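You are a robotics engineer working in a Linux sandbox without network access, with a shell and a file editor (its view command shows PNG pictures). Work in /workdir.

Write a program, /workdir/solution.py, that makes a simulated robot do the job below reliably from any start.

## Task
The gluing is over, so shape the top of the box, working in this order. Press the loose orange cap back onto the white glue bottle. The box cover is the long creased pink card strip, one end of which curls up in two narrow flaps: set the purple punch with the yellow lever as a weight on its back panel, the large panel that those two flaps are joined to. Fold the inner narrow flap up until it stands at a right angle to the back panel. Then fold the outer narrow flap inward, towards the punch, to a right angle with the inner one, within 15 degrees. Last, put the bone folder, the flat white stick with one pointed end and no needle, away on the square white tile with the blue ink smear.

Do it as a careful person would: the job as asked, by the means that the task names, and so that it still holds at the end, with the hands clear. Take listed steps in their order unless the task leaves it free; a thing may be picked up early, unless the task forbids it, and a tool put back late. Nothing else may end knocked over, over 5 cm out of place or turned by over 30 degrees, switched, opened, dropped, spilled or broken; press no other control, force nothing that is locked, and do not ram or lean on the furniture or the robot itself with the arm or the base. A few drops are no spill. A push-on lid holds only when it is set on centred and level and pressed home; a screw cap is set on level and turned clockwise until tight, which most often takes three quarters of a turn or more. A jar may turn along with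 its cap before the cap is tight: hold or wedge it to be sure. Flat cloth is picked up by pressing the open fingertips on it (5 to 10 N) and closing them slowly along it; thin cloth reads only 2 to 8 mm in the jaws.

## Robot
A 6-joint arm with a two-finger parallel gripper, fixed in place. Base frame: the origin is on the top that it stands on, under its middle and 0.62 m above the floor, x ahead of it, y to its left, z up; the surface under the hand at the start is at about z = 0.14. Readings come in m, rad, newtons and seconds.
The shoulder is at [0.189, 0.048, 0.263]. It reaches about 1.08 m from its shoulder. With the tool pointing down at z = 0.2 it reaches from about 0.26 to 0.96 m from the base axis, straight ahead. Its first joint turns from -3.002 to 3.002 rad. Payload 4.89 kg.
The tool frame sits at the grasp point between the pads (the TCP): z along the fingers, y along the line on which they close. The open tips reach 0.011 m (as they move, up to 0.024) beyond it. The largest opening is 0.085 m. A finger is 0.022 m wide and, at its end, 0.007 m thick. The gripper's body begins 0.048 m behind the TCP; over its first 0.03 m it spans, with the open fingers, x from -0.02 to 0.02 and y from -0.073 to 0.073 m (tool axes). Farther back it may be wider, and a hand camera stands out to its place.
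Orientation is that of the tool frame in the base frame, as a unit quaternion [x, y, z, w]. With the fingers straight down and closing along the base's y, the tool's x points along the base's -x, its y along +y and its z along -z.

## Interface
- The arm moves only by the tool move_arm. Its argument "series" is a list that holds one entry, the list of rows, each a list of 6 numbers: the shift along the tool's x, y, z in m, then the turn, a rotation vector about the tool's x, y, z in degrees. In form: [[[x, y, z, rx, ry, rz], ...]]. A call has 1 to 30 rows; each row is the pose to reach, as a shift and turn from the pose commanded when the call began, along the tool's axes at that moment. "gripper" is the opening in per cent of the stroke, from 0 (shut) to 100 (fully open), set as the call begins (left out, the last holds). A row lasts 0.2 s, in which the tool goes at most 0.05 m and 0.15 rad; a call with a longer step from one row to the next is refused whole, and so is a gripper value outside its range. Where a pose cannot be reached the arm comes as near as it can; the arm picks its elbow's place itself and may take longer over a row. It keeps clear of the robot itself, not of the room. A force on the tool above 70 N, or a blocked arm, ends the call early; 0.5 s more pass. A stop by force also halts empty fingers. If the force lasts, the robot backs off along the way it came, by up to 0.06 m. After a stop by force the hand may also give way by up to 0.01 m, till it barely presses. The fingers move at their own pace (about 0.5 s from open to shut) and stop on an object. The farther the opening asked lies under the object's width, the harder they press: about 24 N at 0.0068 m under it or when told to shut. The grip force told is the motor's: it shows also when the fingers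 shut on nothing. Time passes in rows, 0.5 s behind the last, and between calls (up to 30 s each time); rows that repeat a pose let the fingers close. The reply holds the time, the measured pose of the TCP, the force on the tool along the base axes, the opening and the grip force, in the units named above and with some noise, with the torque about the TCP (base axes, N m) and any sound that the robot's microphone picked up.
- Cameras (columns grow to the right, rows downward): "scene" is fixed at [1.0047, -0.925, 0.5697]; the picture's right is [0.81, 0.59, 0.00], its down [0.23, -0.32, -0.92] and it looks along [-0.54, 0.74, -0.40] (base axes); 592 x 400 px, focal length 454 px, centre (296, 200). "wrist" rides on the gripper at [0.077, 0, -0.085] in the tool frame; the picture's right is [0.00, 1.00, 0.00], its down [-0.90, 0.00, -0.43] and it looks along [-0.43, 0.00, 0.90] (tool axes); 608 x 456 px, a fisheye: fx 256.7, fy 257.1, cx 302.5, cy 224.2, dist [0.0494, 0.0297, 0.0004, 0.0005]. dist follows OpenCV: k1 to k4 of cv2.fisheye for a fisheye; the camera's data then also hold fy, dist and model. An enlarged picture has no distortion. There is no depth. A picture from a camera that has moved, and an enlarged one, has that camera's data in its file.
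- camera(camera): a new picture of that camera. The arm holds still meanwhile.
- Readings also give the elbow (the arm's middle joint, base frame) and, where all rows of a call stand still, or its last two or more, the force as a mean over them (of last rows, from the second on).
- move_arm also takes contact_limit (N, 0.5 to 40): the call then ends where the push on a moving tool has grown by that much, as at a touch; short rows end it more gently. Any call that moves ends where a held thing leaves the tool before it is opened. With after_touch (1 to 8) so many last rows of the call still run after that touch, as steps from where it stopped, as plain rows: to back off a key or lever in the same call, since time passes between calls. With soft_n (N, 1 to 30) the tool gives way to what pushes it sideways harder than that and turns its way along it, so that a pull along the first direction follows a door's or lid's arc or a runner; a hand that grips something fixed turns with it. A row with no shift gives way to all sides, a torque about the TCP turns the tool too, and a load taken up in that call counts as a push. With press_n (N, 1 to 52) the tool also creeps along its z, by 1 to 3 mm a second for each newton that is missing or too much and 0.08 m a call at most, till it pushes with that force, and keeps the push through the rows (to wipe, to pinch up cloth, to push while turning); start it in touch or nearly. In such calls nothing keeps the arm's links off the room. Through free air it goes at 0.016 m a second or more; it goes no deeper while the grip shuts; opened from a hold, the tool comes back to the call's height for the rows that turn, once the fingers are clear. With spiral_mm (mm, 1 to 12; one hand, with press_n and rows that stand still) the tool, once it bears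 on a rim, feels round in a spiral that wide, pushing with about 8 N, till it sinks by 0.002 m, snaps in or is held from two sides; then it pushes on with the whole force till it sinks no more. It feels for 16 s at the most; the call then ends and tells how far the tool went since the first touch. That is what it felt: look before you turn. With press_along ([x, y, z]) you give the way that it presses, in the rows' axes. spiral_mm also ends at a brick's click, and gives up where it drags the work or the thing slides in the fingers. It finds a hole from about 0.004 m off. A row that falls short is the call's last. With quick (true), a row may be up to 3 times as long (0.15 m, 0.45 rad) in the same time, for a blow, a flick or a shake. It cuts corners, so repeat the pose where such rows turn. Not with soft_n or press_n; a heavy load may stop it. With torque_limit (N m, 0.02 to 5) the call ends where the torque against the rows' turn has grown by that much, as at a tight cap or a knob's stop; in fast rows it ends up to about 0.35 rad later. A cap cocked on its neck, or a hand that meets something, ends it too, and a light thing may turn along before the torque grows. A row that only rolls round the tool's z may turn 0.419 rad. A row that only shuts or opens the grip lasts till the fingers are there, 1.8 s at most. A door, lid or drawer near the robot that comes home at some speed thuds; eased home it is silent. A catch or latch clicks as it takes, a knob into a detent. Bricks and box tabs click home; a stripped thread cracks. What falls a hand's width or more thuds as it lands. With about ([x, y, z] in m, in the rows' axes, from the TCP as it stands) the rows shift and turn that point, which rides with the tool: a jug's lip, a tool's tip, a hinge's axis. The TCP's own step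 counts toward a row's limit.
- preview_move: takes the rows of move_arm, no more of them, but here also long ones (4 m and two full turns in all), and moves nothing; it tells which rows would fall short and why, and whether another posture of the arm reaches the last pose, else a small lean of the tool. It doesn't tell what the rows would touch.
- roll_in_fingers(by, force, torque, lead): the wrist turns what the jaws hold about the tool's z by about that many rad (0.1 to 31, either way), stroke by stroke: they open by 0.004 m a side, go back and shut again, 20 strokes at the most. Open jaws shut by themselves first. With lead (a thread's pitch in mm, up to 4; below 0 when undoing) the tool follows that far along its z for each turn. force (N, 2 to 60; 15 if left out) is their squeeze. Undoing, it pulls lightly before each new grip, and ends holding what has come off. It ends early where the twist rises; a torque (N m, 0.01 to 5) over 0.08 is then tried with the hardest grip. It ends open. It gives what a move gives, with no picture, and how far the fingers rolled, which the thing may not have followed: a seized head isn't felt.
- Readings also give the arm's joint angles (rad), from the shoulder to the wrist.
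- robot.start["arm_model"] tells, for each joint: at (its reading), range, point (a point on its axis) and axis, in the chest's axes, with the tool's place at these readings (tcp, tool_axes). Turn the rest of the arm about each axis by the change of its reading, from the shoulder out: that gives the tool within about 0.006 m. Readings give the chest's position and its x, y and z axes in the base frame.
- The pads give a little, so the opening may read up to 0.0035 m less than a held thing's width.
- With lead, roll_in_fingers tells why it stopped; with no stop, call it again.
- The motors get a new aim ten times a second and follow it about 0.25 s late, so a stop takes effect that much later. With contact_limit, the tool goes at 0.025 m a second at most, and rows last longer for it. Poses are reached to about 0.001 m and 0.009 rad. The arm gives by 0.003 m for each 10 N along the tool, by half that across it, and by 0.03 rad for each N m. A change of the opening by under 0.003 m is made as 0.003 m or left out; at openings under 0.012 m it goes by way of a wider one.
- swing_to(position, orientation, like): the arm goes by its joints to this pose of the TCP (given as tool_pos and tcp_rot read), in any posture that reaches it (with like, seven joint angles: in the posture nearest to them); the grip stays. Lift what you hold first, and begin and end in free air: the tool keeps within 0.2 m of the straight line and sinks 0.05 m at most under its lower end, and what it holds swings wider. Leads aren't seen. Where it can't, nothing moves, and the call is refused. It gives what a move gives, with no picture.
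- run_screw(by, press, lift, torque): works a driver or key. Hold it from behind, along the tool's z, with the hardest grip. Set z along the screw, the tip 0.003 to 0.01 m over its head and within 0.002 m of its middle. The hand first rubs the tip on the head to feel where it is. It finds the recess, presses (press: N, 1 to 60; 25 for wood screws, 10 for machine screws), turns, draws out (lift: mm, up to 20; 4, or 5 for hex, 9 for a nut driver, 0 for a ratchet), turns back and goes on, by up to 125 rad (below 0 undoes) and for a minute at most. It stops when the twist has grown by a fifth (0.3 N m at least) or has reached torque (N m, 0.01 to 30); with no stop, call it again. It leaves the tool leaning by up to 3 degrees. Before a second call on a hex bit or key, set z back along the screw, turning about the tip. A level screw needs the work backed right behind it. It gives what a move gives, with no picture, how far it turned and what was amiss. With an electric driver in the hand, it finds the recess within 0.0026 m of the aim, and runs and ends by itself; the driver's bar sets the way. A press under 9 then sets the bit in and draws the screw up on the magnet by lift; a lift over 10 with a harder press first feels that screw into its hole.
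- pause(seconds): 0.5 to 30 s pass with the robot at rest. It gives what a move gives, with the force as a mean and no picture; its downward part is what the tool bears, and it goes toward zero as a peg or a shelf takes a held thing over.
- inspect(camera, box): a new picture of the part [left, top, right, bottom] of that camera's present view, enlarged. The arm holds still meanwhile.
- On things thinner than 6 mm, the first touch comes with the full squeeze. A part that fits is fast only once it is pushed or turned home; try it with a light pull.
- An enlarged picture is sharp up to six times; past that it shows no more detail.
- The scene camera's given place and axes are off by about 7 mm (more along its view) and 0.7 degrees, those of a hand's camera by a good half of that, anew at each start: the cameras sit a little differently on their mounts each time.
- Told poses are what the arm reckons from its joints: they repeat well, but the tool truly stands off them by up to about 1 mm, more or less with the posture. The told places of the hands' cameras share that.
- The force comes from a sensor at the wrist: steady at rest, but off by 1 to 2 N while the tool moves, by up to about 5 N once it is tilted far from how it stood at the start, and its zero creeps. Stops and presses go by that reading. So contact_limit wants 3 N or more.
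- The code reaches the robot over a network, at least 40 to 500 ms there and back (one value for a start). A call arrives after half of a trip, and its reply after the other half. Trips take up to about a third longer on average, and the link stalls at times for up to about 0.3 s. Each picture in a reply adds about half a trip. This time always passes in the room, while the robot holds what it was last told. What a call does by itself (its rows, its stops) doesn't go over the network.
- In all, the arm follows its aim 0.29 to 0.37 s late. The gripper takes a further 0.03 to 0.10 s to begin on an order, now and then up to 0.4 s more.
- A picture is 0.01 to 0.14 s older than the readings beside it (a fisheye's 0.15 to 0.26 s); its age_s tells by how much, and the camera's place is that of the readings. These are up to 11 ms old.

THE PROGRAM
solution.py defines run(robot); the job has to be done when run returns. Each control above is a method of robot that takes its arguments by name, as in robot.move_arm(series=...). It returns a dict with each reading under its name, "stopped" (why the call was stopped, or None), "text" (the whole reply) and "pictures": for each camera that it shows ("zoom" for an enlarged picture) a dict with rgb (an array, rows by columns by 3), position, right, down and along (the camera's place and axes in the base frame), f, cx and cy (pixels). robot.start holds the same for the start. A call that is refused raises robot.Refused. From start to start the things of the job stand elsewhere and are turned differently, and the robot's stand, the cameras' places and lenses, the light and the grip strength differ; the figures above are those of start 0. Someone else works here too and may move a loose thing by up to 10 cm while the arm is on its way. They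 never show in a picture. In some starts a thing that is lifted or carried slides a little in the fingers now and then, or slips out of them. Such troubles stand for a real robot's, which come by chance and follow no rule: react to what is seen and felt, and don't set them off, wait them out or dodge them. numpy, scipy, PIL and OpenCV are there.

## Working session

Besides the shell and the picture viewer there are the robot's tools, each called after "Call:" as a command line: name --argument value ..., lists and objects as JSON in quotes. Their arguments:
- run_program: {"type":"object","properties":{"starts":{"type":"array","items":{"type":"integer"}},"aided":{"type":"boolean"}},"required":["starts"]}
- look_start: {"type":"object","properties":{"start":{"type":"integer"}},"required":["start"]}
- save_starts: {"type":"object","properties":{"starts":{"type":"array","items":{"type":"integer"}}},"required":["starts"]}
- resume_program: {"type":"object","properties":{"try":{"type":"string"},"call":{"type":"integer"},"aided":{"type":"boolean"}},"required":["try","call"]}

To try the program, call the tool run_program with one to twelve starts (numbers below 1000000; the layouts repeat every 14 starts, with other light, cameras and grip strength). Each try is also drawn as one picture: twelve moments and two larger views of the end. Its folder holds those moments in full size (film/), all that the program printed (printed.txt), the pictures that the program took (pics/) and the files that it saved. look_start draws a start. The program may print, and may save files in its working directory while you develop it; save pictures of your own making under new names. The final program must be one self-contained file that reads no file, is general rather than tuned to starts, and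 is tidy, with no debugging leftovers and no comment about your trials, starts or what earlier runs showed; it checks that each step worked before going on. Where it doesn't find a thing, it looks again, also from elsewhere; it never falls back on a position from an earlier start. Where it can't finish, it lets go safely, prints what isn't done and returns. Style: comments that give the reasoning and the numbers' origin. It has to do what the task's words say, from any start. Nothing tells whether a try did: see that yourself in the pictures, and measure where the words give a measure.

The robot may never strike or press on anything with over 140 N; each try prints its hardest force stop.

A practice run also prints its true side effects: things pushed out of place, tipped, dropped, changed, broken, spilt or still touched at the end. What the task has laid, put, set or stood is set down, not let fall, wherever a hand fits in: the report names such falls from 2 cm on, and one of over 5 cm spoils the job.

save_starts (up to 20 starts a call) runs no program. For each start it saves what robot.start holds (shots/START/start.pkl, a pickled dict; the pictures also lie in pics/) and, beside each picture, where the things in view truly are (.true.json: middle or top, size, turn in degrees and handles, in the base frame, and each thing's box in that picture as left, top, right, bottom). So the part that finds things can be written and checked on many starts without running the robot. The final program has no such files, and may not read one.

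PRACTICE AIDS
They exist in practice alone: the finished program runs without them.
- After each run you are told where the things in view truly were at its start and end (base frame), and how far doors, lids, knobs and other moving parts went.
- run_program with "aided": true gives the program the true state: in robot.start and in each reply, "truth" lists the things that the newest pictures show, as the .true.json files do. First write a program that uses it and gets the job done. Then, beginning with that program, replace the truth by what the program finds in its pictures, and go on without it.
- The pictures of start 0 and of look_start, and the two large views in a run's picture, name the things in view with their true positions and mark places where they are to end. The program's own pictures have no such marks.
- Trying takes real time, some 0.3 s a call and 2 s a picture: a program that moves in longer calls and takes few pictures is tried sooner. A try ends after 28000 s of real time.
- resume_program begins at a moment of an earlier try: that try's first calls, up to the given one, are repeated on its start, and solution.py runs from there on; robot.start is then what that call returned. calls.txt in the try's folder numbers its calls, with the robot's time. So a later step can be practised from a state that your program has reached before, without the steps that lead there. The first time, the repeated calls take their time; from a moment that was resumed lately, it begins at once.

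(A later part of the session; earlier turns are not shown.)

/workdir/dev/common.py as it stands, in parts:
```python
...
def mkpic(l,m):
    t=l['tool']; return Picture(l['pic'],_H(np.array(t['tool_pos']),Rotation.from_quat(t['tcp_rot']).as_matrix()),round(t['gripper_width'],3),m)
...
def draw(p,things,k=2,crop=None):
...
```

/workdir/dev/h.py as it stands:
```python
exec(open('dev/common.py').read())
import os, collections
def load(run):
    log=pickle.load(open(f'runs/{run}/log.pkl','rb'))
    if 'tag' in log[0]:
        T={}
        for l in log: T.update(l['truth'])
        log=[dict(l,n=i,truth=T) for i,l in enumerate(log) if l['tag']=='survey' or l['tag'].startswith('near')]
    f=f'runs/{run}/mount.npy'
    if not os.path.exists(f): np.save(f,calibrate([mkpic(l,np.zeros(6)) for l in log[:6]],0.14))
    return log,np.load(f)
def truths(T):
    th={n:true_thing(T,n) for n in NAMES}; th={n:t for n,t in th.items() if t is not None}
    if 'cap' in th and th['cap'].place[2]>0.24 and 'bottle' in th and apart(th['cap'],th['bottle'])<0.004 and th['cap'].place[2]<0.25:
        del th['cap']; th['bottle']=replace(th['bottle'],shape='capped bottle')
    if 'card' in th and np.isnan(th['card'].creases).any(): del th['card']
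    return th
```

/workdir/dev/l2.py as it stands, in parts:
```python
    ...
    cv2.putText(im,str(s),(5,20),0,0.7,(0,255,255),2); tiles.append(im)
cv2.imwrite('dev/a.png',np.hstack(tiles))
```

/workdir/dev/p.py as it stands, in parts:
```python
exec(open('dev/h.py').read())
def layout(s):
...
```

Call:
run_program --starts '[10,2,9,5,6,7]' --aided true

```text
start 10: the program ran to its end; ended at 334 s after 149 calls; force stops 0; side effects: none; picture: runs/010_start10/film.png
truly, at the start (base frame, m): glue bottle middle [0.765, -0.254, 0.206], turned -4.0 degrees; corner punch middle [0.663, -0.249, 0.155], turned 180.0 degrees; box cover back panel top [0.65, -0.47, 0.141], turned 90.0 degrees; box top flap middle [0.588, -0.47, 0.147], turned to 21.9 degrees (shut 90.0, open 0.0); flowered closing flap middle [0.569, -0.47, 0.166], turned to 57.0 degrees (shut 90.0, open 0.0); bone folder middle [0.842, -0.576, 0.143], turned 53.0 degrees; ink mixing tile middle [0.482, -0.094, 0.144], turned -179.0 degrees; cork piercing mat middle [0.41, -0.335, 0.143], turned 2.0 degrees; gift card blank middle [0.343, -0.2, 0.14], turned 2.0 degrees; gift card blank middle [0.411, -0.196, 0.14], turned -3.0 degrees; gift card blank middle [0.479, -0.2, 0.14], turned 1.0 degrees
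truly, at the end (base frame, m): glue bottle middle [0.766, -0.254, 0.206], turned -4.0 degrees; corner punch middle [0.654, -0.47, 0.156], turned -90.0 degrees; box cover back panel top [0.651, -0.47, 0.141], turned 90.0 degrees; box top flap middle [0.604, -0.47, 0.158], turned to 89.2 degrees (shut 90.0, open 0.0); flowered closing flap middle [0.617, -0.47, 0.174], turned to 97.0 degrees (shut 90.0, open 0.0); bone folder middle [0.481, -0.095, 0.15], turned -150.0 degrees; ink mixing tile middle [0.482, -0.094, 0.144], turned -179.0 degrees; corner punch lever middle [0.681, -0.47, 0.175], turned to -0.0 degrees (shut 0.0, open 30.0); box cover middle [0.651, -0.47, 0.14], turned 90.0 degrees; box bottom flap middle [0.714, -0.47, 0.142], turned to 5.2 degrees (shut 90.0, open 0.0); box front flap middle [0.776, -0.47, 0.157], turned to 11.9 degrees (shut 90.0, open 0.0); glue bottle cap middle [0.766, -0.254, 0.262], turned 0.0 degrees; cork piercing mat middle [0.41, -0.335, 0.143], turned 2.0 degrees; gift card blank middle [0.547, -0.196, 0.14], turned 4.0 degrees; gift card blank middle [0.479, -0.2, 0.14], turned 1.0 degrees; gift card blank middle [0.411, -0.196, 0.14], turned -3.0 degrees
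truly, parts that move: box top flap turns from 90 (shut) to 0 (open) degrees: 21.9 at the start, 21.9 to 89.2 on the way, 89.2 at the end; flowered closing flap turns from 90 (shut) to 0 (open) degrees: 57 at the start, 57 to 97 on the way, 97 at the end; corner punch lever turns from 0 (shut) to 30 (open) degrees: -0 at the start, -0 to -0 on the way, -0 at the end; spray button slides from 0 (shut) to 6 (open) mm: -0 at the start, -0 to -0 on the way, -0 at the end; box front flap turns from 90 (shut) to 0 (open) degrees: 12 at the start, 11.9 to 12 on the way, 11.9 at the end; box bottom flap turns from 90 (shut) to 0 (open) degrees: 5.4 at the start, 5.2 to 5.4 on the way, 5.2 at the end; greeting card front turns from 0 (shut) to 180 (open) degrees: 32 at the start, 32 to 32 on the way, 32 at the end
All steps are done.

start 2: the program ran to its end; ended at 679 s after 251 calls; force stops 0; side effects: none; picture: runs/010_start2/film.png
truly, at the start (base frame, m): glue bottle middle [0.738, -0.22, 0.206], turned -10.0 degrees; corner punch middle [0.631, -0.233, 0.155], turned -153.0 degrees; box cover back panel top [0.65, -0.47, 0.141], turned 90.0 degrees; box top flap middle [0.588, -0.47, 0.147], turned to 21.9 degrees (shut 90.0, open 0.0); flowered closing flap middle [0.569, -0.47, 0.166], turned to 57.0 degrees (shut 90.0, open 0.0); bone folder middle [0.553, -0.523, 0.143], turned 88.0 degrees; ink mixing tile middle [0.484, -0.094, 0.144], turned -13.0 degrees; corner punch lever middle [0.643, -0.257, 0.174], turned to -0.0 degrees (shut 0.0, open 30.0); gift card blank middle [0.547, -0.196, 0.14], turned 4.0 degrees; gift card blank middle [0.479, -0.2, 0.14], turned 1.0 degrees; cork piercing mat middle [0.41, -0.335, 0.143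], turned 2.0 degrees; gift card blank middle [0.411, -0.196, 0.14], turned -3.0 degrees; box cover middle [0.65, -0.47, 0.14], turned 90.0 degrees; gift card blank middle [0.343, -0.2, 0.14], turned 2.0 degrees; wet wipe pack middle [0.722, -0.102, 0.15]; glue bottle cap middle [0.8, -0.35, 0.155], turned 0.0 degrees
truly, at the end (base frame, m): glue bottle middle [0.74, -0.218, 0.206], turned -10.0 degrees; corner punch middle [0.649, -0.485, 0.156], turned -89.0 degrees; box cover back panel top [0.653, -0.486, 0.141], turned 90.0 degrees; box top flap middle [0.607, -0.486, 0.158], turned to 93.1 degrees (shut 90.0, open 0.0); flowered closing flap middle [0.621, -0.486, 0.173], turned to 95.7 degrees (shut 90.0, open 0.0); bone folder middle [0.486, -0.093, 0.151], turned -148.0 degrees; ink mixing tile middle [0.484, -0.094, 0.144], turned -13.0 degrees; corner punch lever middle [0.676, -0.484, 0.175], turned to -0.0 degrees (shut 0.0, open 30.0); box cover middle [0.653, -0.486, 0.14], turned 90.0 degrees; box bottom flap middle [0.716, -0.487, 0.141], turned to 3.2 degrees (shut 90.0, open 0.0); box front flap middle [0.778, -0.487, 0.154], turned to 11.8 degrees (shut 90.0, open 0.0); glue bottle cap middle [0.74, -0.218, 0.262], turned 0.0 degrees; cork piercing mat middle [0.41, -0.335, 0.143], turned 2.0 degrees; gift card blank middle [0.547, -0.196, 0.14], turned 4.0 degrees; gift card blank middle [0.479, -0.2, 0.14], turned 1.0 degrees; gift card blank middle [0.411, -0.196, 0.14], turned -3.0 degrees
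truly, parts that move: box top flap turns from 90 (shut) to 0 (open) degrees: 21.9 at the start, 21.5 to 95.7 on the way, 93.1 at the end; flowered closing flap turns from 90 (shut) to 0 (open) degrees: 57 at the start, 57 to 95.7 on the way, 95.7 at the end; corner punch lever turns from 0 (shut) to 30 (open) degrees: -0 at the start, -0 to -0 on the way, -0 at the end; spray button slides from 0 (shut) to 6 (open) mm: -0 at the start, -0 to -0 on the way, -0 at the end; box front flap turns from 90 (shut) to 0 (open) degrees: 12 at the start, 11.8 to 12 on the way, 11.8 at the end; box bottom flap turns from 90 (shut) to 0 (open) degrees: 5.4 at the start, 3.2 to 5.4 on the way, 3.2 at the end; greeting card front turns from 0 (shut) to 180 (open) degrees: 32 at the start, 32 to 32 on the way, 32 at the end
All steps are done.

start 9: the program ran to its end; ended at 282 s after 106 calls; force stops 0; side effects: none; picture: runs/010_start9/film.png
truly, at the start (base frame, m): glue bottle middle [0.661, -0.379, 0.206], turned 134.0 degrees; corner punch middle [0.693, -0.302, 0.155], turned -99.0 degrees; box cover back panel top [0.7, -0.47, 0.141], turned 90.0 degrees; box top flap middle [0.638, -0.47, 0.147], turned to 21.9 degrees (shut 90.0, open 0.0); flowered closing flap middle [0.619, -0.47, 0.166], turned to 57.0 degrees (shut 90.0, open 0.0); bone folder middle [0.646, -0.607, 0.143], turned -38.0 degrees; ink mixing tile middle [0.537, -0.054, 0.144], turned -86.0 degrees; cork piercing mat middle [0.46, -0.335, 0.143], turned 2.0 degrees; gift card blank middle [0.393, -0.2, 0.14], turned 2.0 degrees; gift card blank middle [0.461, -0.196, 0.14], turned -3.0 degrees; gift card blank middle [0.529, -0.2, 0.14], turned 1.0 degrees
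truly, at the end (base frame, m): glue bottle middle [0.662, -0.38, 0.206], turned 133.0 degrees; corner punch middle [0.707, -0.47, 0.156], turned -179.0 degrees; box cover back panel top [0.701, -0.47, 0.141], turned 90.0 degrees; box top flap middle [0.655, -0.47, 0.158], turned to 89.2 degrees (shut 90.0, open 0.0); flowered closing flap middle [0.667, -0.47, 0.175], turned to 94.7 degrees (shut 90.0, open 0.0); bone folder middle [0.537, -0.054, 0.15], turned -56.0 degrees; ink mixing tile middle [0.537, -0.054, 0.144], turned -86.0 degrees; glue bottle cap middle [0.662, -0.38, 0.262], turned 0.0 degrees; corner punch lever middle [0.707, -0.497, 0.175], turned to -0.0 degrees (shut 0.0, open 30.0); box cover middle [0.701, -0.47, 0.14], turned 90.0 degrees; box bottom flap middle [0.764, -0.47, 0.142], turned to 4.3 degrees (shut 90.0, open 0.0); box front flap middle [0.826, -0.47, 0.156], turned to 11.8 degrees (shut 90.0, open 0.0); cork piercing mat middle [0.46, -0.335, 0.143], turned 2.0 degrees; gift card blank middle [0.597, -0.196, 0.14], turned 4.0 degrees; gift card blank middle [0.529, -0.2, 0.14], turned 1.0 degrees; gift card blank middle [0.461, -0.196, 0.14], turned -3.0 degrees
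truly, parts that move: box top flap turns from 90 (shut) to 0 (open) degrees: 21.9 at the start, 21.9 to 89.2 on the way, 89.2 at the end; flowered closing flap turns from 90 (shut) to 0 (open) degrees: 57 at the start, 57 to 94.7 on the way, 94.7 at the end; corner punch lever turns from 0 (shut) to 30 (open) degrees: -0 at the start, -0 to -0 on the way, -0 at the end; greeting card front turns from 0 (shut) to 180 (open) degrees: 32 at the start, 32 to 32 on the way, 32 at the end; spray button slides from 0 (shut) to 6 (open) mm: -0 at the start, -0 to -0 on the way, -0 at the end; box bottom flap turns from 90 (shut) to 0 (open) degrees: 5.4 at the start, 4.3 to 5.4 on the way, 4.3 at the end; box front flap turns from 90 (shut) to 0 (open) degrees: 12 at the start, 11.8 to 12 on the way, 11.8 at the end
All steps are done.

start 5: the program ran to its end; ended at 412 s after 176 calls; force stops 0; side effects: none; picture: runs/010_start5/film.png
truly, at the start (base frame, m): glue bottle middle [0.67, -0.235, 0.206], turned -136.0 degrees; corner punch middle [0.648, -0.37, 0.155], turned -154.0 degrees; box cover back panel top [0.65, -0.47, 0.141], turned 90.0 degrees; box top flap middle [0.588, -0.47, 0.147], turned to 21.9 degrees (shut 90.0, open 0.0); flowered closing flap middle [0.569, -0.47, 0.166], turned to 57.0 degrees (shut 90.0, open 0.0); bone folder middle [0.678, -0.607, 0.143], turned -39.0 degrees; ink mixing tile middle [0.547, -0.083, 0.144], turned -22.0 degrees; cork piercing mat middle [0.41, -0.335, 0.143], turned 2.0 degrees; gift card blank middle [0.343, -0.2, 0.14], turned 2.0 degrees; gift card blank middle [0.411, -0.196, 0.14], turned -3.0 degrees
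truly, at the end (base frame, m): glue bottle middle [0.67, -0.235, 0.206], turned -136.0 degrees; corner punch middle [0.657, -0.47, 0.156], turned -90.0 degrees; box cover back panel top [0.652, -0.47, 0.141], turned 90.0 degrees; box top flap middle [0.606, -0.47, 0.158], turned to 88.7 degrees (shut 90.0, open 0.0); flowered closing flap middle [0.618, -0.47, 0.175], turned to 93.7 degrees (shut 90.0, open 0.0); bone folder middle [0.546, -0.085, 0.15], turned -52.0 degrees; ink mixing tile middle [0.547, -0.083, 0.144], turned -22.0 degrees; corner punch lever middle [0.684, -0.47, 0.175], turned to -0.0 degrees (shut 0.0, open 30.0); box cover middle [0.652, -0.47, 0.14], turned 90.0 degrees; box bottom flap middle [0.715, -0.47, 0.142], turned to 5.0 degrees (shut 90.0, open 0.0); glue bottle cap middle [0.67, -0.235, 0.262], turned 0.0 degrees; box front flap middle [0.777, -0.47, 0.157], turned to 11.8 degrees (shut 90.0, open 0.0); cork piercing mat middle [0.41, -0.335, 0.143], turned 2.0 degrees; gift card blank middle [0.547, -0.196, 0.14], turned 4.0 degrees; gift card blank middle [0.479, -0.2, 0.14], turned 1.0 degrees; gift card blank middle [0.411, -0.196, 0.14], turned -3.0 degrees
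truly, parts that move: box top flap turns from 90 (shut) to 0 (open) degrees: 21.9 at the start, 21.8 to 88.7 on the way, 88.7 at the end; flowered closing flap turns from 90 (shut) to 0 (open) degrees: 57 at the start, 57 to 93.7 on the way, 93.7 at the end; spray button slides from 0 (shut) to 6 (open) mm: -0 at the start, -0 to -0 on the way, -0 at the end; corner punch lever turns from 0 (shut) to 30 (open) degrees: -0 at the start, -0 to -0 on the way, -0 at the end; box front flap turns from 90 (shut) to 0 (open) degrees: 12 at the start, 11.8 to 12 on the way, 11.8 at the end; box bottom flap turns from 90 (shut) to 0 (open) degrees: 5.4 at the start, 5 to 5.4 on the way, 5 at the end; greeting card front turns from 0 (shut) to 180 (open) degrees: 32 at the start, 32 to 32 on the way, 32 at the end
All steps are done.

start 6: the program ran to its end; ended at 317 s after 129 calls; force stops 0; side effects: none; picture: runs/010_start6/film.png
truly, at the start (base frame, m): glue bottle middle [0.714, -0.268, 0.206], turned -151.0 degrees; corner punch middle [0.632, -0.273, 0.155], turned -152.0 degrees; box cover back panel top [0.65, -0.47, 0.141], turned 90.0 degrees; box top flap middle [0.588, -0.47, 0.147], turned to 21.9 degrees (shut 90.0, open 0.0); flowered closing flap middle [0.569, -0.47, 0.166], turned to 57.0 degrees (shut 90.0, open 0.0); bone folder middle [0.591, -0.546, 0.143], turned 2.0 degrees; ink mixing tile middle [0.564, -0.095, 0.144], turned -37.0 degrees; cork piercing mat middle [0.41, -0.335, 0.143], turned 2.0 degrees; gift card blank middle [0.343, -0.2, 0.14], turned 2.0 degrees
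truly, at the end (base frame, m): glue bottle middle [0.715, -0.268, 0.206], turned -151.0 degrees; corner punch middle [0.651, -0.468, 0.156], turned -120.0 degrees; box cover back panel top [0.65, -0.47, 0.141], turned 90.0 degrees; box top flap middle [0.604, -0.47, 0.158], turned to 90.2 degrees (shut 90.0, open 0.0); flowered closing flap middle [0.617, -0.47, 0.174], turned to 96.8 degrees (shut 90.0, open 0.0); bone folder middle [0.564, -0.096, 0.151], turned -52.0 degrees; ink mixing tile middle [0.564, -0.095, 0.144], turned -37.0 degrees; corner punch lever middle [0.675, -0.482, 0.175], turned to -0.0 degrees (shut 0.0, open 30.0); box cover middle [0.65, -0.47, 0.14], turned 90.0 degrees; box bottom flap middle [0.714, -0.47, 0.142], turned to 5.2 degrees (shut 90.0, open 0.0); glue bottle cap middle [0.715, -0.268, 0.262], turned 0.0 degrees; box front flap middle [0.775, -0.47, 0.157], turned to 11.9 degrees (shut 90.0, open 0.0); cork piercing mat middle [0.41, -0.335, 0.143], turned 2.0 degrees; gift card blank middle [0.547, -0.196, 0.14], turned 4.0 degrees; gift card blank middle [0.479, -0.2, 0.14], turned 1.0 degrees; gift card blank middle [0.411, -0.196, 0.14], turned -3.0 degrees
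truly, parts that move: box top flap turns from 90 (shut) to 0 (open) degrees: 21.9 at the start, 21.9 to 90.2 on the way, 90.2 at the end; flowered closing flap turns from 90 (shut) to 0 (open) degrees: 57 at the start, 57 to 96.8 on the way, 96.8 at the end; corner punch lever turns from 0 (shut) to 30 (open) degrees: -0 at the start, -0 to -0 on the way, -0 at the end; spray button slides from 0 (shut) to 6 (open) mm: -0 at the start, -0 to -0 on the way, -0 at the end; box front flap turns from 90 (shut) to 0 (open) degrees: 12 at the start, 11.9 to 12 on the way, 11.9 at the end; box bottom flap turns from 90 (shut) to 0 (open) degrees: 5.4 at the start, 5.2 to 5.4 on the way, 5.2 at the end; greeting card front turns from 0 (shut) to 180 (open) degrees: 32 at the start, 32 to 32 on the way, 32 at the end
All steps are done.

start 7: the program ran to its end; ended at 324 s after 138 calls; force stops 0; side effects: none; picture: runs/010_start7/film.png
truly, at the start (base frame, m): glue bottle middle [0.806, -0.222, 0.206], turned -41.0 degrees; corner punch middle [0.668, -0.351, 0.155], turned 87.0 degrees; box cover back panel top [0.65, -0.47, 0.141], turned 90.0 degrees; box top flap middle [0.588, -0.47, 0.147], turned to 21.9 degrees (shut 90.0, open 0.0); flowered closing flap middle [0.569, -0.47, 0.166], turned to 57.0 degrees (shut 90.0, open 0.0); bone folder middle [0.656, -0.56, 0.143], turned -154.0 degrees; ink mixing tile middle [0.456, -0.088, 0.144], turned -9.0 degrees; cork piercing mat middle [0.41, -0.335, 0.143], turned 2.0 degrees; gift card blank middle [0.343, -0.2, 0.14], turned 2.0 degrees
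truly, at the end (base frame, m): glue bottle middle [0.807, -0.222, 0.206], turned -42.0 degrees; corner punch middle [0.657, -0.469, 0.156], turned -90.0 degrees; box cover back panel top [0.652, -0.47, 0.141], turned 90.0 degrees; box top flap middle [0.606, -0.47, 0.158], turned to 87.9 degrees (shut 90.0, open 0.0); flowered closing flap middle [0.617, -0.47, 0.176], turned to 91.2 degrees (shut 90.0, open 0.0); bone folder middle [0.456, -0.089, 0.151], turned -128.0 degrees; ink mixing tile middle [0.456, -0.088, 0.144], turned -8.0 degrees; corner punch lever middle [0.684, -0.469, 0.175], turned to -0.0 degrees (shut 0.0, open 30.0); box cover middle [0.652, -0.47, 0.14], turned 90.0 degrees; box bottom flap middle [0.716, -0.47, 0.142], turned to 5.2 degrees (shut 90.0, open 0.0); box front flap middle [0.777, -0.47, 0.157], turned to 11.9 degrees (shut 90.0, open 0.0); cork piercing mat middle [0.41, -0.335, 0.143], turned 2.0 degrees; glue bottle cap middle [0.807, -0.223, 0.261], turned 0.0 degrees; gift card blank middle [0.547, -0.196, 0.14], turned 4.0 degrees; gift card blank middle [0.479, -0.2, 0.14], turned 1.0 degrees; gift card blank middle [0.411, -0.196, 0.14], turned -3.0 degrees
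truly, parts that move: box top flap turns from 90 (shut) to 0 (open) degrees: 21.9 at the start, 21.9 to 87.9 on the way, 87.9 at the end; flowered closing flap turns from 90 (shut) to 0 (open) degrees: 57 at the start, 57 to 91.2 on the way, 91.2 at the end; corner punch lever turns from 0 (shut) to 30 (open) degrees: -0 at the start, -0 to -0 on the way, -0 at the end; spray button slides from 0 (shut) to 6 (open) mm: -0 at the start, -0 to -0 on the way, -0 at the end; box front flap turns from 90 (shut) to 0 (open) degrees: 12 at the start, 11.9 to 12 on the way, 11.9 at the end; box bottom flap turns from 90 (shut) to 0 (open) degrees: 5.4 at the start, 5.2 to 5.4 on the way, 5.2 at the end; greeting card front turns from 0 (shut) to 180 (open) degrees: 32 at the start, 32 to 32 on the way, 32 at the end
All steps are done.
```

```bash
cd /workdir; cat runs/010_start2/out.txt
```

```text
  0 __init__ None 
 13 survey bottle(0.8 0.5 -0.3 y-0) punch(0.8 0.3 -0.1 y-0) card(0.9 1.0 -0.3 y0 21.5/21.9 75.4/57.0) tile(1.0 0.7 -0.6 y0) folder(1.0 2.2 0.2 y0) cap(0.8 0.2 -0.3 y0) table 0.1397 [23s]
 15 glance moved [] cap(0.9 0.2 -0.3 y0) 
 17 glance moved [] cap(0.4 0.7 -0.3 y0) 
 19 feel False above far by 0.1 
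 20 close_on cap [0.7998, -0.3495, 0.1741] y0 p-0 w0.0164  
 22 fit_held_cap cap(0.1 0.1 -0.0 y-0 tilt 1/1) fit cap(-0.0 0.1 -0.3 y-0 tilt 1/1) 0.13 
 23 carry [0.7381, -0.2197, 0.3184] y0 p-0 
 24 glance moved [] bottle(1.0 1.0 -0.3 y-0) 
 26 fit_held_cap cap(0.7 -0.7 0.1 y0) fit cap(0.6 -0.7 -0.1 y-0) 0.13 
 27 feel True above far by 8.6 
    29 heard: snap 87.7
 33 glance moved [] bottle(0.2 0.7 -0.3 y-0) 
 38 measure_flaps card(0.8 0.9 -0.3 y-0 19.6/21.9 59.5/57.0) 
 41 glance moved [] punch(1.1 0.4 -0.1 y-1) 
 43 glance moved None punch(1.1 0.4 -0.1 y-1) 
set the punch on the back panel: the punch is not to be seen where it was
 57 survey bottle(0.6 0.6 -0.3 y-0) punch(0.8 0.3 -0.1 y-0) card(1.2 1.0 -0.3 y-0 22.6/21.9 72.2/57.0) tile(1.0 0.8 -0.6 y0) folder(1.0 1.8 0.2 y0) table 0.1397 [11s]
 59 glance moved [] punch(0.5 0.6 -0.1 y0) 
 61 glance moved None punch(0.5 0.6 -0.1 y0) 
set the punch on the back panel: the punch is not to be seen where it was
 75 survey bottle(0.5 0.4 -0.3 y-0) punch(0.9 0.3 -0.1 y-0) card(0.7 1.0 -0.3 y-0 21.7/21.9 74.9/57.0) tile(1.0 0.7 -0.6 y0) folder(1.0 2.1 0.2 y0) table 0.1397 [9s]
 77 glance moved [] punch(1.2 0.2 -0.1 y0) 
 79 glance moved None punch(1.2 0.2 -0.1 y0) 
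set the punch on the back panel: the punch is not to be seen where it was
 93 survey bottle(1.0 0.6 -0.3 y-0) punch(1.0 0.2 -0.1 y-0) card(0.7 1.0 -0.3 y-0 20.9/21.9 76.6/57.0) tile(1.2 0.9 -0.6 y0) folder(0.8 1.8 0.2 y0) table 0.1397 [9s]
 95 glance moved [] punch(0.9 0.6 -0.1 y-0) 
 97 glance moved [] punch(3.4 -2.4 -0.1 y-0) 
 99 feel False above far by 0.3 
100 close_on punch [0.6348, -0.2349, 0.1633] y-63 p-0 w0.0671  
   STOP 102 stopped in row 13: the held thing left the tool; the commanded pose is now the measured one
   SLIDE 102 282.5 punch [ 0.8 46.8 41.  -2. ] [0.6477, -0.3796, 0.2035]
102 carry [0.6477, -0.3796, 0.2035] y-0 p0 
set the punch on the back panel: the arm did not get where it should (stopped in row 13: the held thing left the tool; the commanded pose is now the measured one)
116 survey bottle(0.6 0.3 -0.3 y-0) card(1.0 1.0 -0.3 y-0 20.5/21.9 76.7/57.0) tile(1.0 0.6 -0.6 y0) folder(1.1 2.0 0.2 y0) punch(0.9 0.7 -0.1 y1) table 0.1397 [9s]
118 glance moved [] punch(1.2 1.1 -0.1 y1) 
120 glance moved [] punch(2.9 0.8 -0.1 y1) 
122 feel False above far by -0.5 
123 close_on punch [0.6459, -0.3319, 0.1606] y-4 p-0 w0.0684  
   TRUTH 125 344.4 box cover back panel now [0.65, -0.486, 0.141] by [ 0.    -0.016  0.   ] tilt None
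   STOP 125 stopped in row 8: the held thing left the tool; the commanded pose is now the measured one
   SLIDE 125 344.4 punch [ 2.7 31.8 38.6  0. ] [0.6568, -0.4686, 0.1999]
125 carry [0.6568, -0.4686, 0.1999] y-0 p-0 
set the punch on the back panel: the arm did not get where it should (stopped in row 8: the held thing left the tool; the commanded pose is now the measured one)
139 survey bottle(0.4 0.4 -0.3 y-0) card(0.5 1.0 -0.3 y0 21.2/21.6 76.9/57.0) tile(1.1 0.6 -0.6 y0) folder(1.1 2.5 0.2 y0) punch(0.8 1.1 -1.1 y0 tilt 0/1) table 0.1397 [9s]
141 glance moved [] punch(2.2 0.8 -1.1 y2 tilt 0/1) 
143 glance moved None punch(2.2 0.8 -1.1 y2 tilt 0/1) 
set the punch on the back panel: the punch is not to be seen where it was
157 survey bottle(0.5 0.5 -0.3 y-0) card(0.3 0.9 -0.3 y0 20.2/21.6 77.9/57.0) tile(0.9 0.7 -0.6 y0) folder(1.1 2.6 0.2 y0) punch(0.8 1.2 -1.1 y0 tilt 0/1) table 0.1397 [11s]
159 glance moved [] punch(2.0 0.4 -1.1 y2 tilt 0/1) 
161 glance moved [] punch(3.1 0.4 -1.1 y2 tilt 0/1) 
163 feel False above far by -0.4 
164 close_on punch [0.6541, -0.4364, 0.1604] y-5 p0 w0.0689  
166 carry [0.6566, -0.4854, 0.2021] y-0 p0 
167 glance moved ['card'] card(-7.3 1.1 -0.3 y1 20.2/21.6 77.9/57.0) 
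168 carry [0.6488, -0.485, 0.2012] y-0 p1 
169 glance moved [] card(-7.3 1.1 -0.3 y1 20.2/21.6 77.9/57.0) 
   SLIDE 170 468.9 punch [0.4 0.3 0.3 3. ] [0.6488, -0.4849, 0.1633]
170 feel True above far by 9.9 
174 glance moved ['card'] punch(4.0 -0.2 -0.1 y1) 
179 measure_flaps card(1.3 0.5 -0.3 y-0 18.5/21.5 60.2/57.0) 
182 glance moved [] card(1.3 0.5 -0.3 y-0 18.5/21.5 60.2/57.0) 
192 measure_flaps card(1.0 0.5 -0.3 y-0 84.1/85.7 58.8/57.0) 
192 stroke [0.5971, -0.4725, 0.2605] y-61 p-30 
195 glance moved [] card(1.0 0.5 -0.3 y-0 84.1/85.7 58.8/57.0) 
    197 heard: thud 542.6
204 measure_flaps card(-0.0 0.4 -0.3 y-0 96.1/95.7 55.2/57.0) 
204 stroke [0.6011, -0.4729, 0.2605] y-60 p-30 
207 glance moved [] card(-0.0 0.4 -0.3 y-0 96.1/95.7 55.2/57.0) 
216 measure_flaps card(0.1 0.3 -0.3 y-0 92.0/91.7 55.1/57.0) 
216 stroke [0.5992, -0.4726, 0.2603] y-60 p-30 
219 glance moved [] card(0.1 0.3 -0.3 y-0 92.0/91.7 55.1/57.0) 
    221 heard: thud 604.8
228 measure_flaps card(0.3 0.4 -0.3 y-0 92.9/93.1 96.8/95.7) 
228 stroke [0.5998, -0.4727, 0.2603] y-60 p-30 
231 glance moved [] folder(0.7 2.0 0.2 y0) 
233 glance moved [] folder(0.9 0.8 0.2 y0) 
235 feel True above far by 6.1 
237 close_on folder [0.5505, -0.5269, 0.1646] y-92 p0 w0.0195  
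   SLIDE 239 651.0 folder [ 0.9  0.8  2.5 -1. ] [0.4887, -0.0908, 0.2023]
239 carry [0.4887, -0.0908, 0.2023] y32 p-0 
240 glance moved [] tile(0.9 0.7 -0.6 y0) 
241 feel True above far by 10.6 
245 glance moved [] tile(0.3 0.5 -0.6 y0) folder(-0.4 0.1 -0.8 y0) 
250 measure_flaps card(-0.1 0.5 -0.3 y-0 93.4/93.1 96.9/95.7) 
All steps are done.
```

```bash
cd /workdir && for s in 5 10 6 7 9; do echo == $s; grep -v -E "glance .* moved \[\]|feel|carry \[[^[]*$|stroke|__init" runs/010_start$s/out.txt | cut -c1-220; done
```

```text
== 5
 13 survey bottle(-0.9 -0.7 -0.9 y-0) punch(-0.8 -1.0 -0.7 y1) card(-0.2 -0.6 -0.9 y0 24.8/21.9 50.6/57.0) tile(-0.9 -1.3 -1.2 y1) folder(-1.1 -0.5 -0.4 y0) cap(-0.7 -0.8 -0.9 y0) table 0.1391 [24s]
 15 glance moved [] cap(-1.0 -1.0 -0.9 y0) 
 17 glance moved [] cap(-0.8 -0.3 -0.9 y0) 
 20 close_on cap [0.799, -0.3503, 0.1739] y0 p0 w0.0163  
 22 fit_held_cap cap(-0.6 -0.1 -1.0 y-0) fit cap(-0.7 -0.1 -1.1 y0) 0.18 
 24 glance moved [] bottle(-0.4 -0.5 -0.9 y-0) 
 26 fit_held_cap cap(-0.4 -0.4 -0.9 y-0) fit cap(-0.5 -0.4 -1.0 y-0) 0.15 
    30 heard: snap 82.7
   SLIDE 30 82.7 cap [ 1.8  0.5 -9.5  0. ] [0.6708, -0.2356, 0.2703]
set the cap on the glue bottle: the arm did not get where it should (None)
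 46 survey bottle(-0.9 -0.6 -0.9 y-0) punch(-0.8 -0.9 -0.7 y1) card(0.7 -0.5 -0.9 y-0 23.0/21.9 50.6/57.0) tile(-0.9 -1.1 -1.2 y1) folder(-0.6 -0.6 -0.4 y0) table 0.1391 [12s]
 52 measure_flaps card(-1.0 -0.3 -0.9 y0 20.2/21.9 59.7/57.0) 
 55 glance moved [] punch(-0.6 -2.0 -0.7 y1) 
 57 glance moved [] punch(0.3 -1.7 -0.7 y1) 
 60 close_on punch [0.6486, -0.3719, 0.1603] y-63 p0 w0.0688  
 63 glance moved [] card(-1.0 -0.3 -0.9 y0 20.2/21.9 59.7/57.0) 
 68 glance moved [] punch(-0.4 0.2 -1.7 y-1) 
 73 measure_flaps card(-0.7 -0.3 -0.9 y0 19.8/21.9 66.4/57.0) 
 76 glance moved ['card'] card(7.4 -0.8 -0.9 y-0 19.8/21.9 66.4/57.0) 
fold the inner flap up: planning anew, as the card moved
 81 measure_flaps card(1.3 -0.2 -0.9 y0 19.5/21.9 54.8/57.0) 
 84 glance moved [] punch(0.2 -0.3 -1.7 y-0) 
 86 glance moved [] punch(2.6 0.1 -1.7 y1) 
 89 close_on punch [0.6565, -0.4701, 0.1605] y1 p-0 w0.0688  
 92 glance moved [] card(1.3 -0.2 -0.9 y0 19.5/21.8 54.8/57.0) 
 97 glance moved [] punch(-0.1 0.1 -0.7 y-1) 
102 measure_flaps card(-0.8 -0.7 -0.9 y0 19.2/21.8 61.1/57.0) 
105 glance moved ['card'] card(8.0 -1.1 -0.9 y0 19.2/21.8 61.1/57.0) 
fold the inner flap up: planning anew, as the card moved
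110 measure_flaps card(1.2 -0.4 -0.9 y0 19.8/21.8 55.2/57.0) 
113 glance moved [] punch(0.1 -0.2 -0.7 y-0) 
115 glance moved None punch(0.1 -0.2 -0.7 y-0) 
set the punch on the back panel: the punch is not to be seen where it was
129 survey bottle(-0.9 -0.5 -0.9 y-0) card(0.1 -0.4 -0.9 y-0 23.6/21.8 51.3/57.0) tile(-1.1 -1.3 -1.2 y1) folder(-2.2 0.1 -0.4 y0) punch(-1.2 -0.4 -0.7 y0) table 0.1391 [11s]
131 glance moved [] card(0.1 -0.4 -0.9 y-0 23.6/21.8 51.3/57.0) 
141 measure_flaps card(0.2 -0.5 -0.9 y0 85.3/86.4 54.8/57.0) 
144 glance moved [] card(0.2 -0.5 -0.9 y0 85.3/86.4 54.8/57.0) 
    146 heard: thud 344.9
153 measure_flaps card(-0.7 -0.7 -0.9 y0 88.1/88.7 93.2/93.7) 
156 glance moved [] folder(-1.1 -0.5 -0.4 y0) 
158 glance moved [] folder(-0.6 -0.2 -0.4 y0) 
162 close_on folder [0.6741, -0.6042, 0.1644] y-39 p0 w0.0195  
164 carry [0.5416, -0.0809, 0.2061] y-51 p0 [4s]
165 glance moved [] tile(-1.1 -1.3 -1.2 y1) 
170 glance moved [] tile(-0.7 -0.7 -1.2 y1) folder(-0.9 -0.7 -0.4 y0) 
175 measure_flaps card(-0.6 -0.6 -0.9 y0 87.8/88.7 92.9/93.7) 
All steps are done.
== 10
 13 survey bottle(-1.0 -0.9 -1.0 y-0) punch(-1.2 -0.9 -0.8 y0) card(-0.6 -0.6 -1.0 y-0 21.5/21.9 55.0/57.0) tile(-1.0 -0.9 -1.3 y-0) folder(-0.5 0.2 -0.5 y0) cap(-1.2 -1.0 -1.0 y0) table 0.1390 [23s]
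 15 glance moved [] cap(-1.1 -0.8 -1.0 y0) 
 17 glance moved [] cap(-0.9 -0.3 -1.0 y0) 
 20 close_on cap [0.7988, -0.3503, 0.1738] y0 p-0 w0.0164  
 22 fit_held_cap cap(-1.0 0.1 -1.2 y-0) fit cap(-1.1 0.1 -1.6 y-0) 0.16 
 24 glance moved [] bottle(-0.6 -0.6 -1.0 y-0) 
 26 fit_held_cap cap(-0.4 -0.6 -0.9 y0) fit cap(-0.5 -0.6 -1.1 y-0) 0.16 
    29 heard: snap 75.9
 33 glance moved [] bottle(-1.3 -0.7 -1.0 y-0) 
 38 measure_flaps card(-1.1 -0.4 -1.0 y-0 23.0/21.9 54.3/57.0) 
 41 glance moved [] punch(-1.1 -1.1 -0.8 y-1) 
 43 glance moved [] punch(-0.7 -1.9 -0.8 y0) 
 46 close_on punch [0.6624, -0.251, 0.1609] y-90 p0 w0.0685  
 49 glance moved [] card(-1.1 -0.4 -1.0 y-0 23.0/21.9 54.3/57.0) 
 54 glance moved [] punch(-0.3 -0.2 -0.8 y-1) 
 59 measure_flaps card(-0.9 -0.6 -1.0 y-0 22.5/21.9 54.6/57.0) 
 62 glance moved [] card(-0.9 -0.6 -1.0 y-0 22.5/21.9 54.6/57.0) 
 72 measure_flaps card(-1.2 -0.4 -1.0 y-0 87.9/87.1 53.5/57.0) 
 75 glance moved [] card(-1.2 -0.4 -1.0 y-0 87.9/87.1 53.5/57.0) 
    77 heard: thud 178.4
 84 measure_flaps card(-1.2 -0.4 -1.0 y-0 89.1/89.2 96.2/97.0) 
 87 glance moved [] folder(-0.9 -0.9 -0.5 y0) 
 89 glance moved [] folder(0.8 -0.6 -0.5 y-0) 
   TRUTH 93 208.4 bone folder now [0.818, -0.548, 0.143] by [-0.024  0.028  0.   ] tilt 0
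 96 glance moved ['folder'] folder(-0.8 -0.5 -0.5 y0) 
 98 glance moved [] folder(-1.8 -0.2 -0.5 y0) 
100 glance moved [] folder(-1.8 -0.4 -0.5 y0) 
104 close_on folder [0.7932, -0.5615, 0.1668] y23 p-12 w0.0196  
   STOP 106 stopped in row 26: the held thing left the tool; the commanded pose is now the measured one
   SLIDE 106 237.2 folder [ 5.3 40.7 65.7 -1. ] [0.6247, -0.2833, 0.2318]
put the bone folder on the tile: the arm did not get where it should (stopped in row 26: the held thing left the tool; the commanded pose is now the measured one)
120 survey bottle(-1.5 -1.2 -1.0 y-0) card(-1.4 -0.6 -1.0 y-0 88.7/89.2 96.6/97.0) tile(-1.2 -0.8 -1.3 y-0) punch(-1.7 -1.3 -0.8 y1) folder(-0.6 -0.6 -0.5 y0) table 0.1390 [10s]
126 measure_flaps card(-1.3 -0.4 -1.0 y-0 89.5/89.2 95.6/97.0) 
129 glance moved [] folder(-1.1 -1.5 -0.5 y-0) 
131 glance moved [] folder(-0.8 -0.1 -0.5 y0) 
135 close_on folder [0.6309, -0.3338, 0.1641] y47 p0 w0.0196  
138 glance moved [] tile(-1.2 -0.8 -1.3 y-0) 
143 glance moved [] tile(-1.2 -0.9 -1.3 y-0) folder(-0.9 -1.0 -0.5 y0) 
148 measure_flaps card(-1.4 -0.1 -1.0 y-0 89.1/89.2 94.5/97.0) 
All steps are done.
== 6
 13 survey bottle(-1.0 -0.7 -0.8 y-0) punch(-1.4 -0.9 -0.6 y0) card(0.1 -0.5 -0.8 y-0 22.8/21.9 50.7/57.0) tile(-1.3 -0.2 -1.1 y-0) folder(-1.3 -1.1 -0.3 y1) cap(-1.1 -0.8 -0.8 y0) table 0.1392 [24s]
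 15 glance moved [] cap(-1.1 -0.6 -0.8 y0) 
 17 glance moved [] cap(-1.0 -0.7 -0.8 y0) 
 20 close_on cap [0.7984, -0.3509, 0.1734] y0 p0 w0.0163  
 22 fit_held_cap cap(-0.7 0.0 -0.6 y-0) fit cap(-0.7 0.0 -0.6 y-0) 0.14 
 24 glance moved [] bottle(-0.5 -0.4 -0.8 y-0) 
 26 fit_held_cap cap(-0.4 0.3 -0.7 y-0) fit cap(-0.4 0.3 -0.6 y0) 0.14 
    29 heard: snap 82.4
 33 glance moved [] bottle(-1.0 -0.8 -0.8 y-0) 
 38 measure_flaps card(-0.9 -0.3 -0.8 y0 20.6/21.9 58.8/57.0) 
 41 glance moved [] punch(-0.4 -1.3 -0.6 y-1) 
 43 glance moved [] punch(1.8 -5.0 -0.6 y0) 
 46 close_on punch [0.629, -0.269, 0.1607] y-61 p-15 w0.0684  
 49 glance moved [] card(-0.9 -0.3 -0.8 y0 20.6/21.9 58.8/57.0) 
 54 glance moved [] punch(-0.1 -1.5 -0.6 y-2) 
 59 measure_flaps card(-1.0 -0.5 -0.8 y0 20.6/21.9 58.2/57.0) 
 62 glance moved None card(-1.0 -0.5 -0.8 y0 20.6/21.9 58.2/57.0) 
fold the inner flap up: the card is not to be seen where it was
 75 survey bottle(-1.3 -1.0 -0.8 y-0) card(0.2 -0.6 -0.8 y-0 21.2/21.9 52.6/57.0) tile(-1.2 -0.3 -1.1 y-0) folder(-1.2 -1.1 -0.3 y1) punch(-0.9 -1.3 -0.6 y-1) table 0.1392 [11s]
 81 measure_flaps card(-0.9 -0.4 -0.8 y-0 20.7/21.9 57.9/57.0) 
 84 glance moved [] card(-0.9 -0.4 -0.8 y-0 20.7/21.9 57.9/57.0) 
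 94 measure_flaps card(-0.5 -0.4 -0.8 y-0 88.9/88.4 53.5/57.0) 
 97 glance moved [] card(-0.5 -0.4 -0.8 y-0 88.9/88.4 53.5/57.0) 
    99 heard: thud 250.3
106 measure_flaps card(-0.6 -0.2 -0.8 y-0 90.2/90.2 96.4/96.8) 
109 glance moved [] folder(-1.1 -0.7 -0.3 y1) 
111 glance moved [] folder(-1.2 -0.4 -0.3 y0) 
115 close_on folder [0.5694, -0.5467, 0.1645] y2 p0 w0.0197  
118 glance moved [] tile(-1.2 -0.3 -1.1 y-0) 
123 glance moved [] tile(-1.0 -0.8 -1.1 y-0) folder(-1.9 -0.5 -1.3 y-0) 
128 measure_flaps card(-0.7 -0.5 -0.8 y-0 90.2/90.2 95.7/96.8) 
All steps are done.
== 7
 13 survey bottle(0.1 -0.3 -0.4 y-0) punch(-0.0 -0.2 -0.2 y-0) card(1.0 0.5 -0.4 y-0 23.1/21.9 52.2/57.0) tile(0.7 -0.1 -0.7 y1) folder(0.5 0.4 0.1 y0) cap(0.2 -0.3 -0.4 y0) table 0.1396 [25s]
 15 glance moved [] cap(0.3 -0.4 -0.4 y0) 
 17 glance moved [] cap(0.1 0.2 -0.4 y0) 
 20 close_on cap [0.8003, -0.35, 0.1743] y0 p0 w0.0163  
 22 fit_held_cap cap(-0.3 -0.6 -0.3 y0) fit cap(-0.4 -0.6 -0.4 y-0) 0.13 
 24 glance moved [] bottle(0.4 -0.2 -0.4 y-0) 
 26 fit_held_cap cap(0.0 -0.8 -0.8 y0) fit cap(0.0 -0.8 -0.9 y0) 0.13 
    30 heard: snap 82.5
   SLIDE 30 82.5 cap [  1.3  -0.2 -10.8   0. ] [0.8081, -0.2223, 0.2696]
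 34 glance moved [] bottle(-0.1 -0.5 -0.4 y-0) 
 39 measure_flaps card(-0.4 0.3 -0.4 y-0 22.1/21.9 55.8/57.0) 
 42 glance moved [] punch(0.4 -0.0 -0.2 y-0) 
   TRUTH 43 109.8 corner punch now [0.6, -0.372, 0.155] by [-0.068 -0.021  0.   ] tilt 0
 44 glance moved ['punch'] punch(12.4 2.6 -0.2 y-2) 
set the punch on the back panel: planning anew, as the punch moved
 47 glance moved ['punch'] punch(0.3 0.6 -0.2 y0) 
set the punch on the back panel: planning anew, as the punch moved
 49 glance moved [] punch(-0.1 0.6 -0.2 y-0) 
 51 glance moved [] punch(-1.0 0.5 -0.2 y-0) 
 54 close_on punch [0.5997, -0.3717, 0.1617] y-183 p0 w0.0688  
 58 glance moved [] card(-0.4 0.3 -0.4 y-0 22.1/21.9 55.8/57.0) 
 63 glance moved [] punch(0.6 -0.3 -0.2 y-1) 
 68 measure_flaps card(0.1 0.2 -0.4 y-0 21.1/21.9 56.3/57.0) 
 71 glance moved None card(0.1 0.2 -0.4 y-0 21.1/21.9 56.3/57.0) 
fold the inner flap up: the card is not to be seen where it was
 84 survey bottle(-0.1 -0.8 -0.4 y-0) card(0.9 0.6 -0.4 y-0 22.9/21.9 53.1/57.0) tile(0.9 -0.1 -0.7 y0) folder(0.8 0.6 0.1 y0) punch(0.1 -0.3 -0.2 y-0) table 0.1396 [10s]
 90 measure_flaps card(0.1 0.3 -0.4 y0 21.2/21.9 57.3/57.0) 
 93 glance moved [] card(0.1 0.3 -0.4 y0 21.2/21.9 57.3/57.0) 
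103 measure_flaps card(0.3 0.3 -0.4 y0 85.8/85.8 55.2/57.0) 
106 glance moved [] card(0.3 0.3 -0.4 y0 85.8/85.8 55.2/57.0) 
    108 heard: thud 259.8
115 measure_flaps card(0.2 0.3 -0.4 y0 87.5/87.9 89.9/91.2) 
118 glance moved [] folder(0.3 0.0 0.1 y-0) 
120 glance moved [] folder(0.8 0.7 0.1 y0) 
124 close_on folder [0.6615, -0.5572, 0.1643] y26 p0 w0.0196  
127 glance moved [] tile(0.9 -0.1 -0.7 y0) 
132 glance moved [] tile(0.0 -0.2 -0.7 y-1) folder(-0.1 -0.3 -0.9 y-1) 
137 measure_flaps card(0.4 0.2 -0.4 y0 87.3/87.9 91.4/91.2) 
All steps are done.
== 9
 13 survey bottle(-0.9 -0.4 -0.6 y0) punch(-0.8 -0.7 -0.4 y0) card(-0.4 -0.3 -0.6 y-0 21.1/21.9 55.1/57.0) tile(-1.2 -0.4 -0.9 y-0) folder(-1.9 0.7 -0.1 y0) cap(-1.0 -1.1 -0.6 y0) table 0.1394 [24s]
 15 glance moved [] cap(-0.8 -0.8 -0.6 y0) 
 17 glance moved [] cap(-0.8 -0.3 -0.6 y0) 
 20 close_on cap [0.8489, -0.3504, 0.1748] y0 p0 w0.0164  
 22 fit_held_cap cap(-0.8 -0.3 -1.1 y0) fit cap(-0.8 -0.3 -1.2 y-0) 0.15 
 24 glance moved [] bottle(-0.2 -0.3 -0.6 y0) 
 26 fit_held_cap cap(-0.5 0.4 -0.4 y0) fit cap(-0.8 0.4 -1.0 y-0) 0.15 
    28 heard: snap 84.4
 32 glance moved [] bottle(-1.3 -0.8 -0.6 y0) 
 37 measure_flaps card(-1.0 -0.7 -0.6 y-0 20.2/21.9 59.2/57.0) 
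 40 glance moved [] punch(-0.4 -0.7 -0.4 y1) 
 42 glance moved [] punch(0.1 -0.1 -0.4 y-0) 
 45 close_on punch [0.7075, -0.3046, 0.1598] y-9 p30 w0.0686  
 48 glance moved [] card(-1.0 -0.7 -0.6 y-0 20.2/21.9 59.2/57.0) 
 53 glance moved [] punch(-0.7 -1.0 -0.4 y-1) 
 58 measure_flaps card(-0.9 -0.6 -0.6 y-0 20.4/21.9 58.9/57.0) 
 61 glance moved [] card(-0.9 -0.6 -0.6 y-0 20.4/21.9 58.9/57.0) 
 71 measure_flaps card(-0.9 -0.5 -0.6 y-0 87.7/87.3 57.2/57.0) 
 74 glance moved [] card(-0.9 -0.5 -0.6 y-0 87.7/87.3 57.2/57.0) 
    76 heard: thud 210.6
 83 measure_flaps card(-1.2 -0.5 -0.6 y-0 89.9/89.2 95.1/94.7) 
 86 glance moved [] folder(-0.9 -1.1 -0.1 y0) 
 88 glance moved [] folder(-0.8 -0.6 -0.1 y0) 
 92 close_on folder [0.6406, -0.605, 0.1637] y-38 p0 w0.0195  
 95 glance moved [] tile(-1.2 -0.4 -0.9 y-0) 
100 glance moved [] tile(-1.3 -0.6 -0.9 y-0) folder(-1.7 -1.1 -0.1 y-0) 
105 measure_flaps card(-1.1 -0.7 -0.6 y-0 90.7/89.2 96.1/94.7) 
All steps are done.
```

```bash
cd /workdir && cat > dev/v2.py <<'E'
exec(open('dev/h.py').read())
# usage: v2.py k crop cols run:call:names ...
ims=[]; k,crop,c=map(int,sys.argv[1:4])
for a in sys.argv[4:]:
    run,n,names=a.split(':'); log,m=load(run)
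    l=min(log,key=lambda l:abs(l['n']-int(n))); p=mkpic(l,m); T=truths(l['truth'])
    ths=[T[q] for q in names.split(',') if q in T]
    im=draw(p,ths,k=k,crop=crop) if ths else cv2.resize(p.rgb[:,:,::-1],(crop,crop)).copy()
    cv2.putText(im,'%s %d'%(run,l['n']),(5,20),0,0.6,(0,255,255),2); ims.append(im)
while len(ims)%c: ims.append(ims[0]*0)
cv2.imwrite('dev/a.png',np.vstack([np.hstack(ims[i:i+c]) for i in range(0,len(ims),c)]))
E
python3 dev/v2.py 2 500 3 010_start2:41:punch 010_start2:43:punch 010_start6:43:punch 010_start5:115:punch 010_start5:76:card,punch 010_start7:71:card,punch
```

```text
(no output)
```

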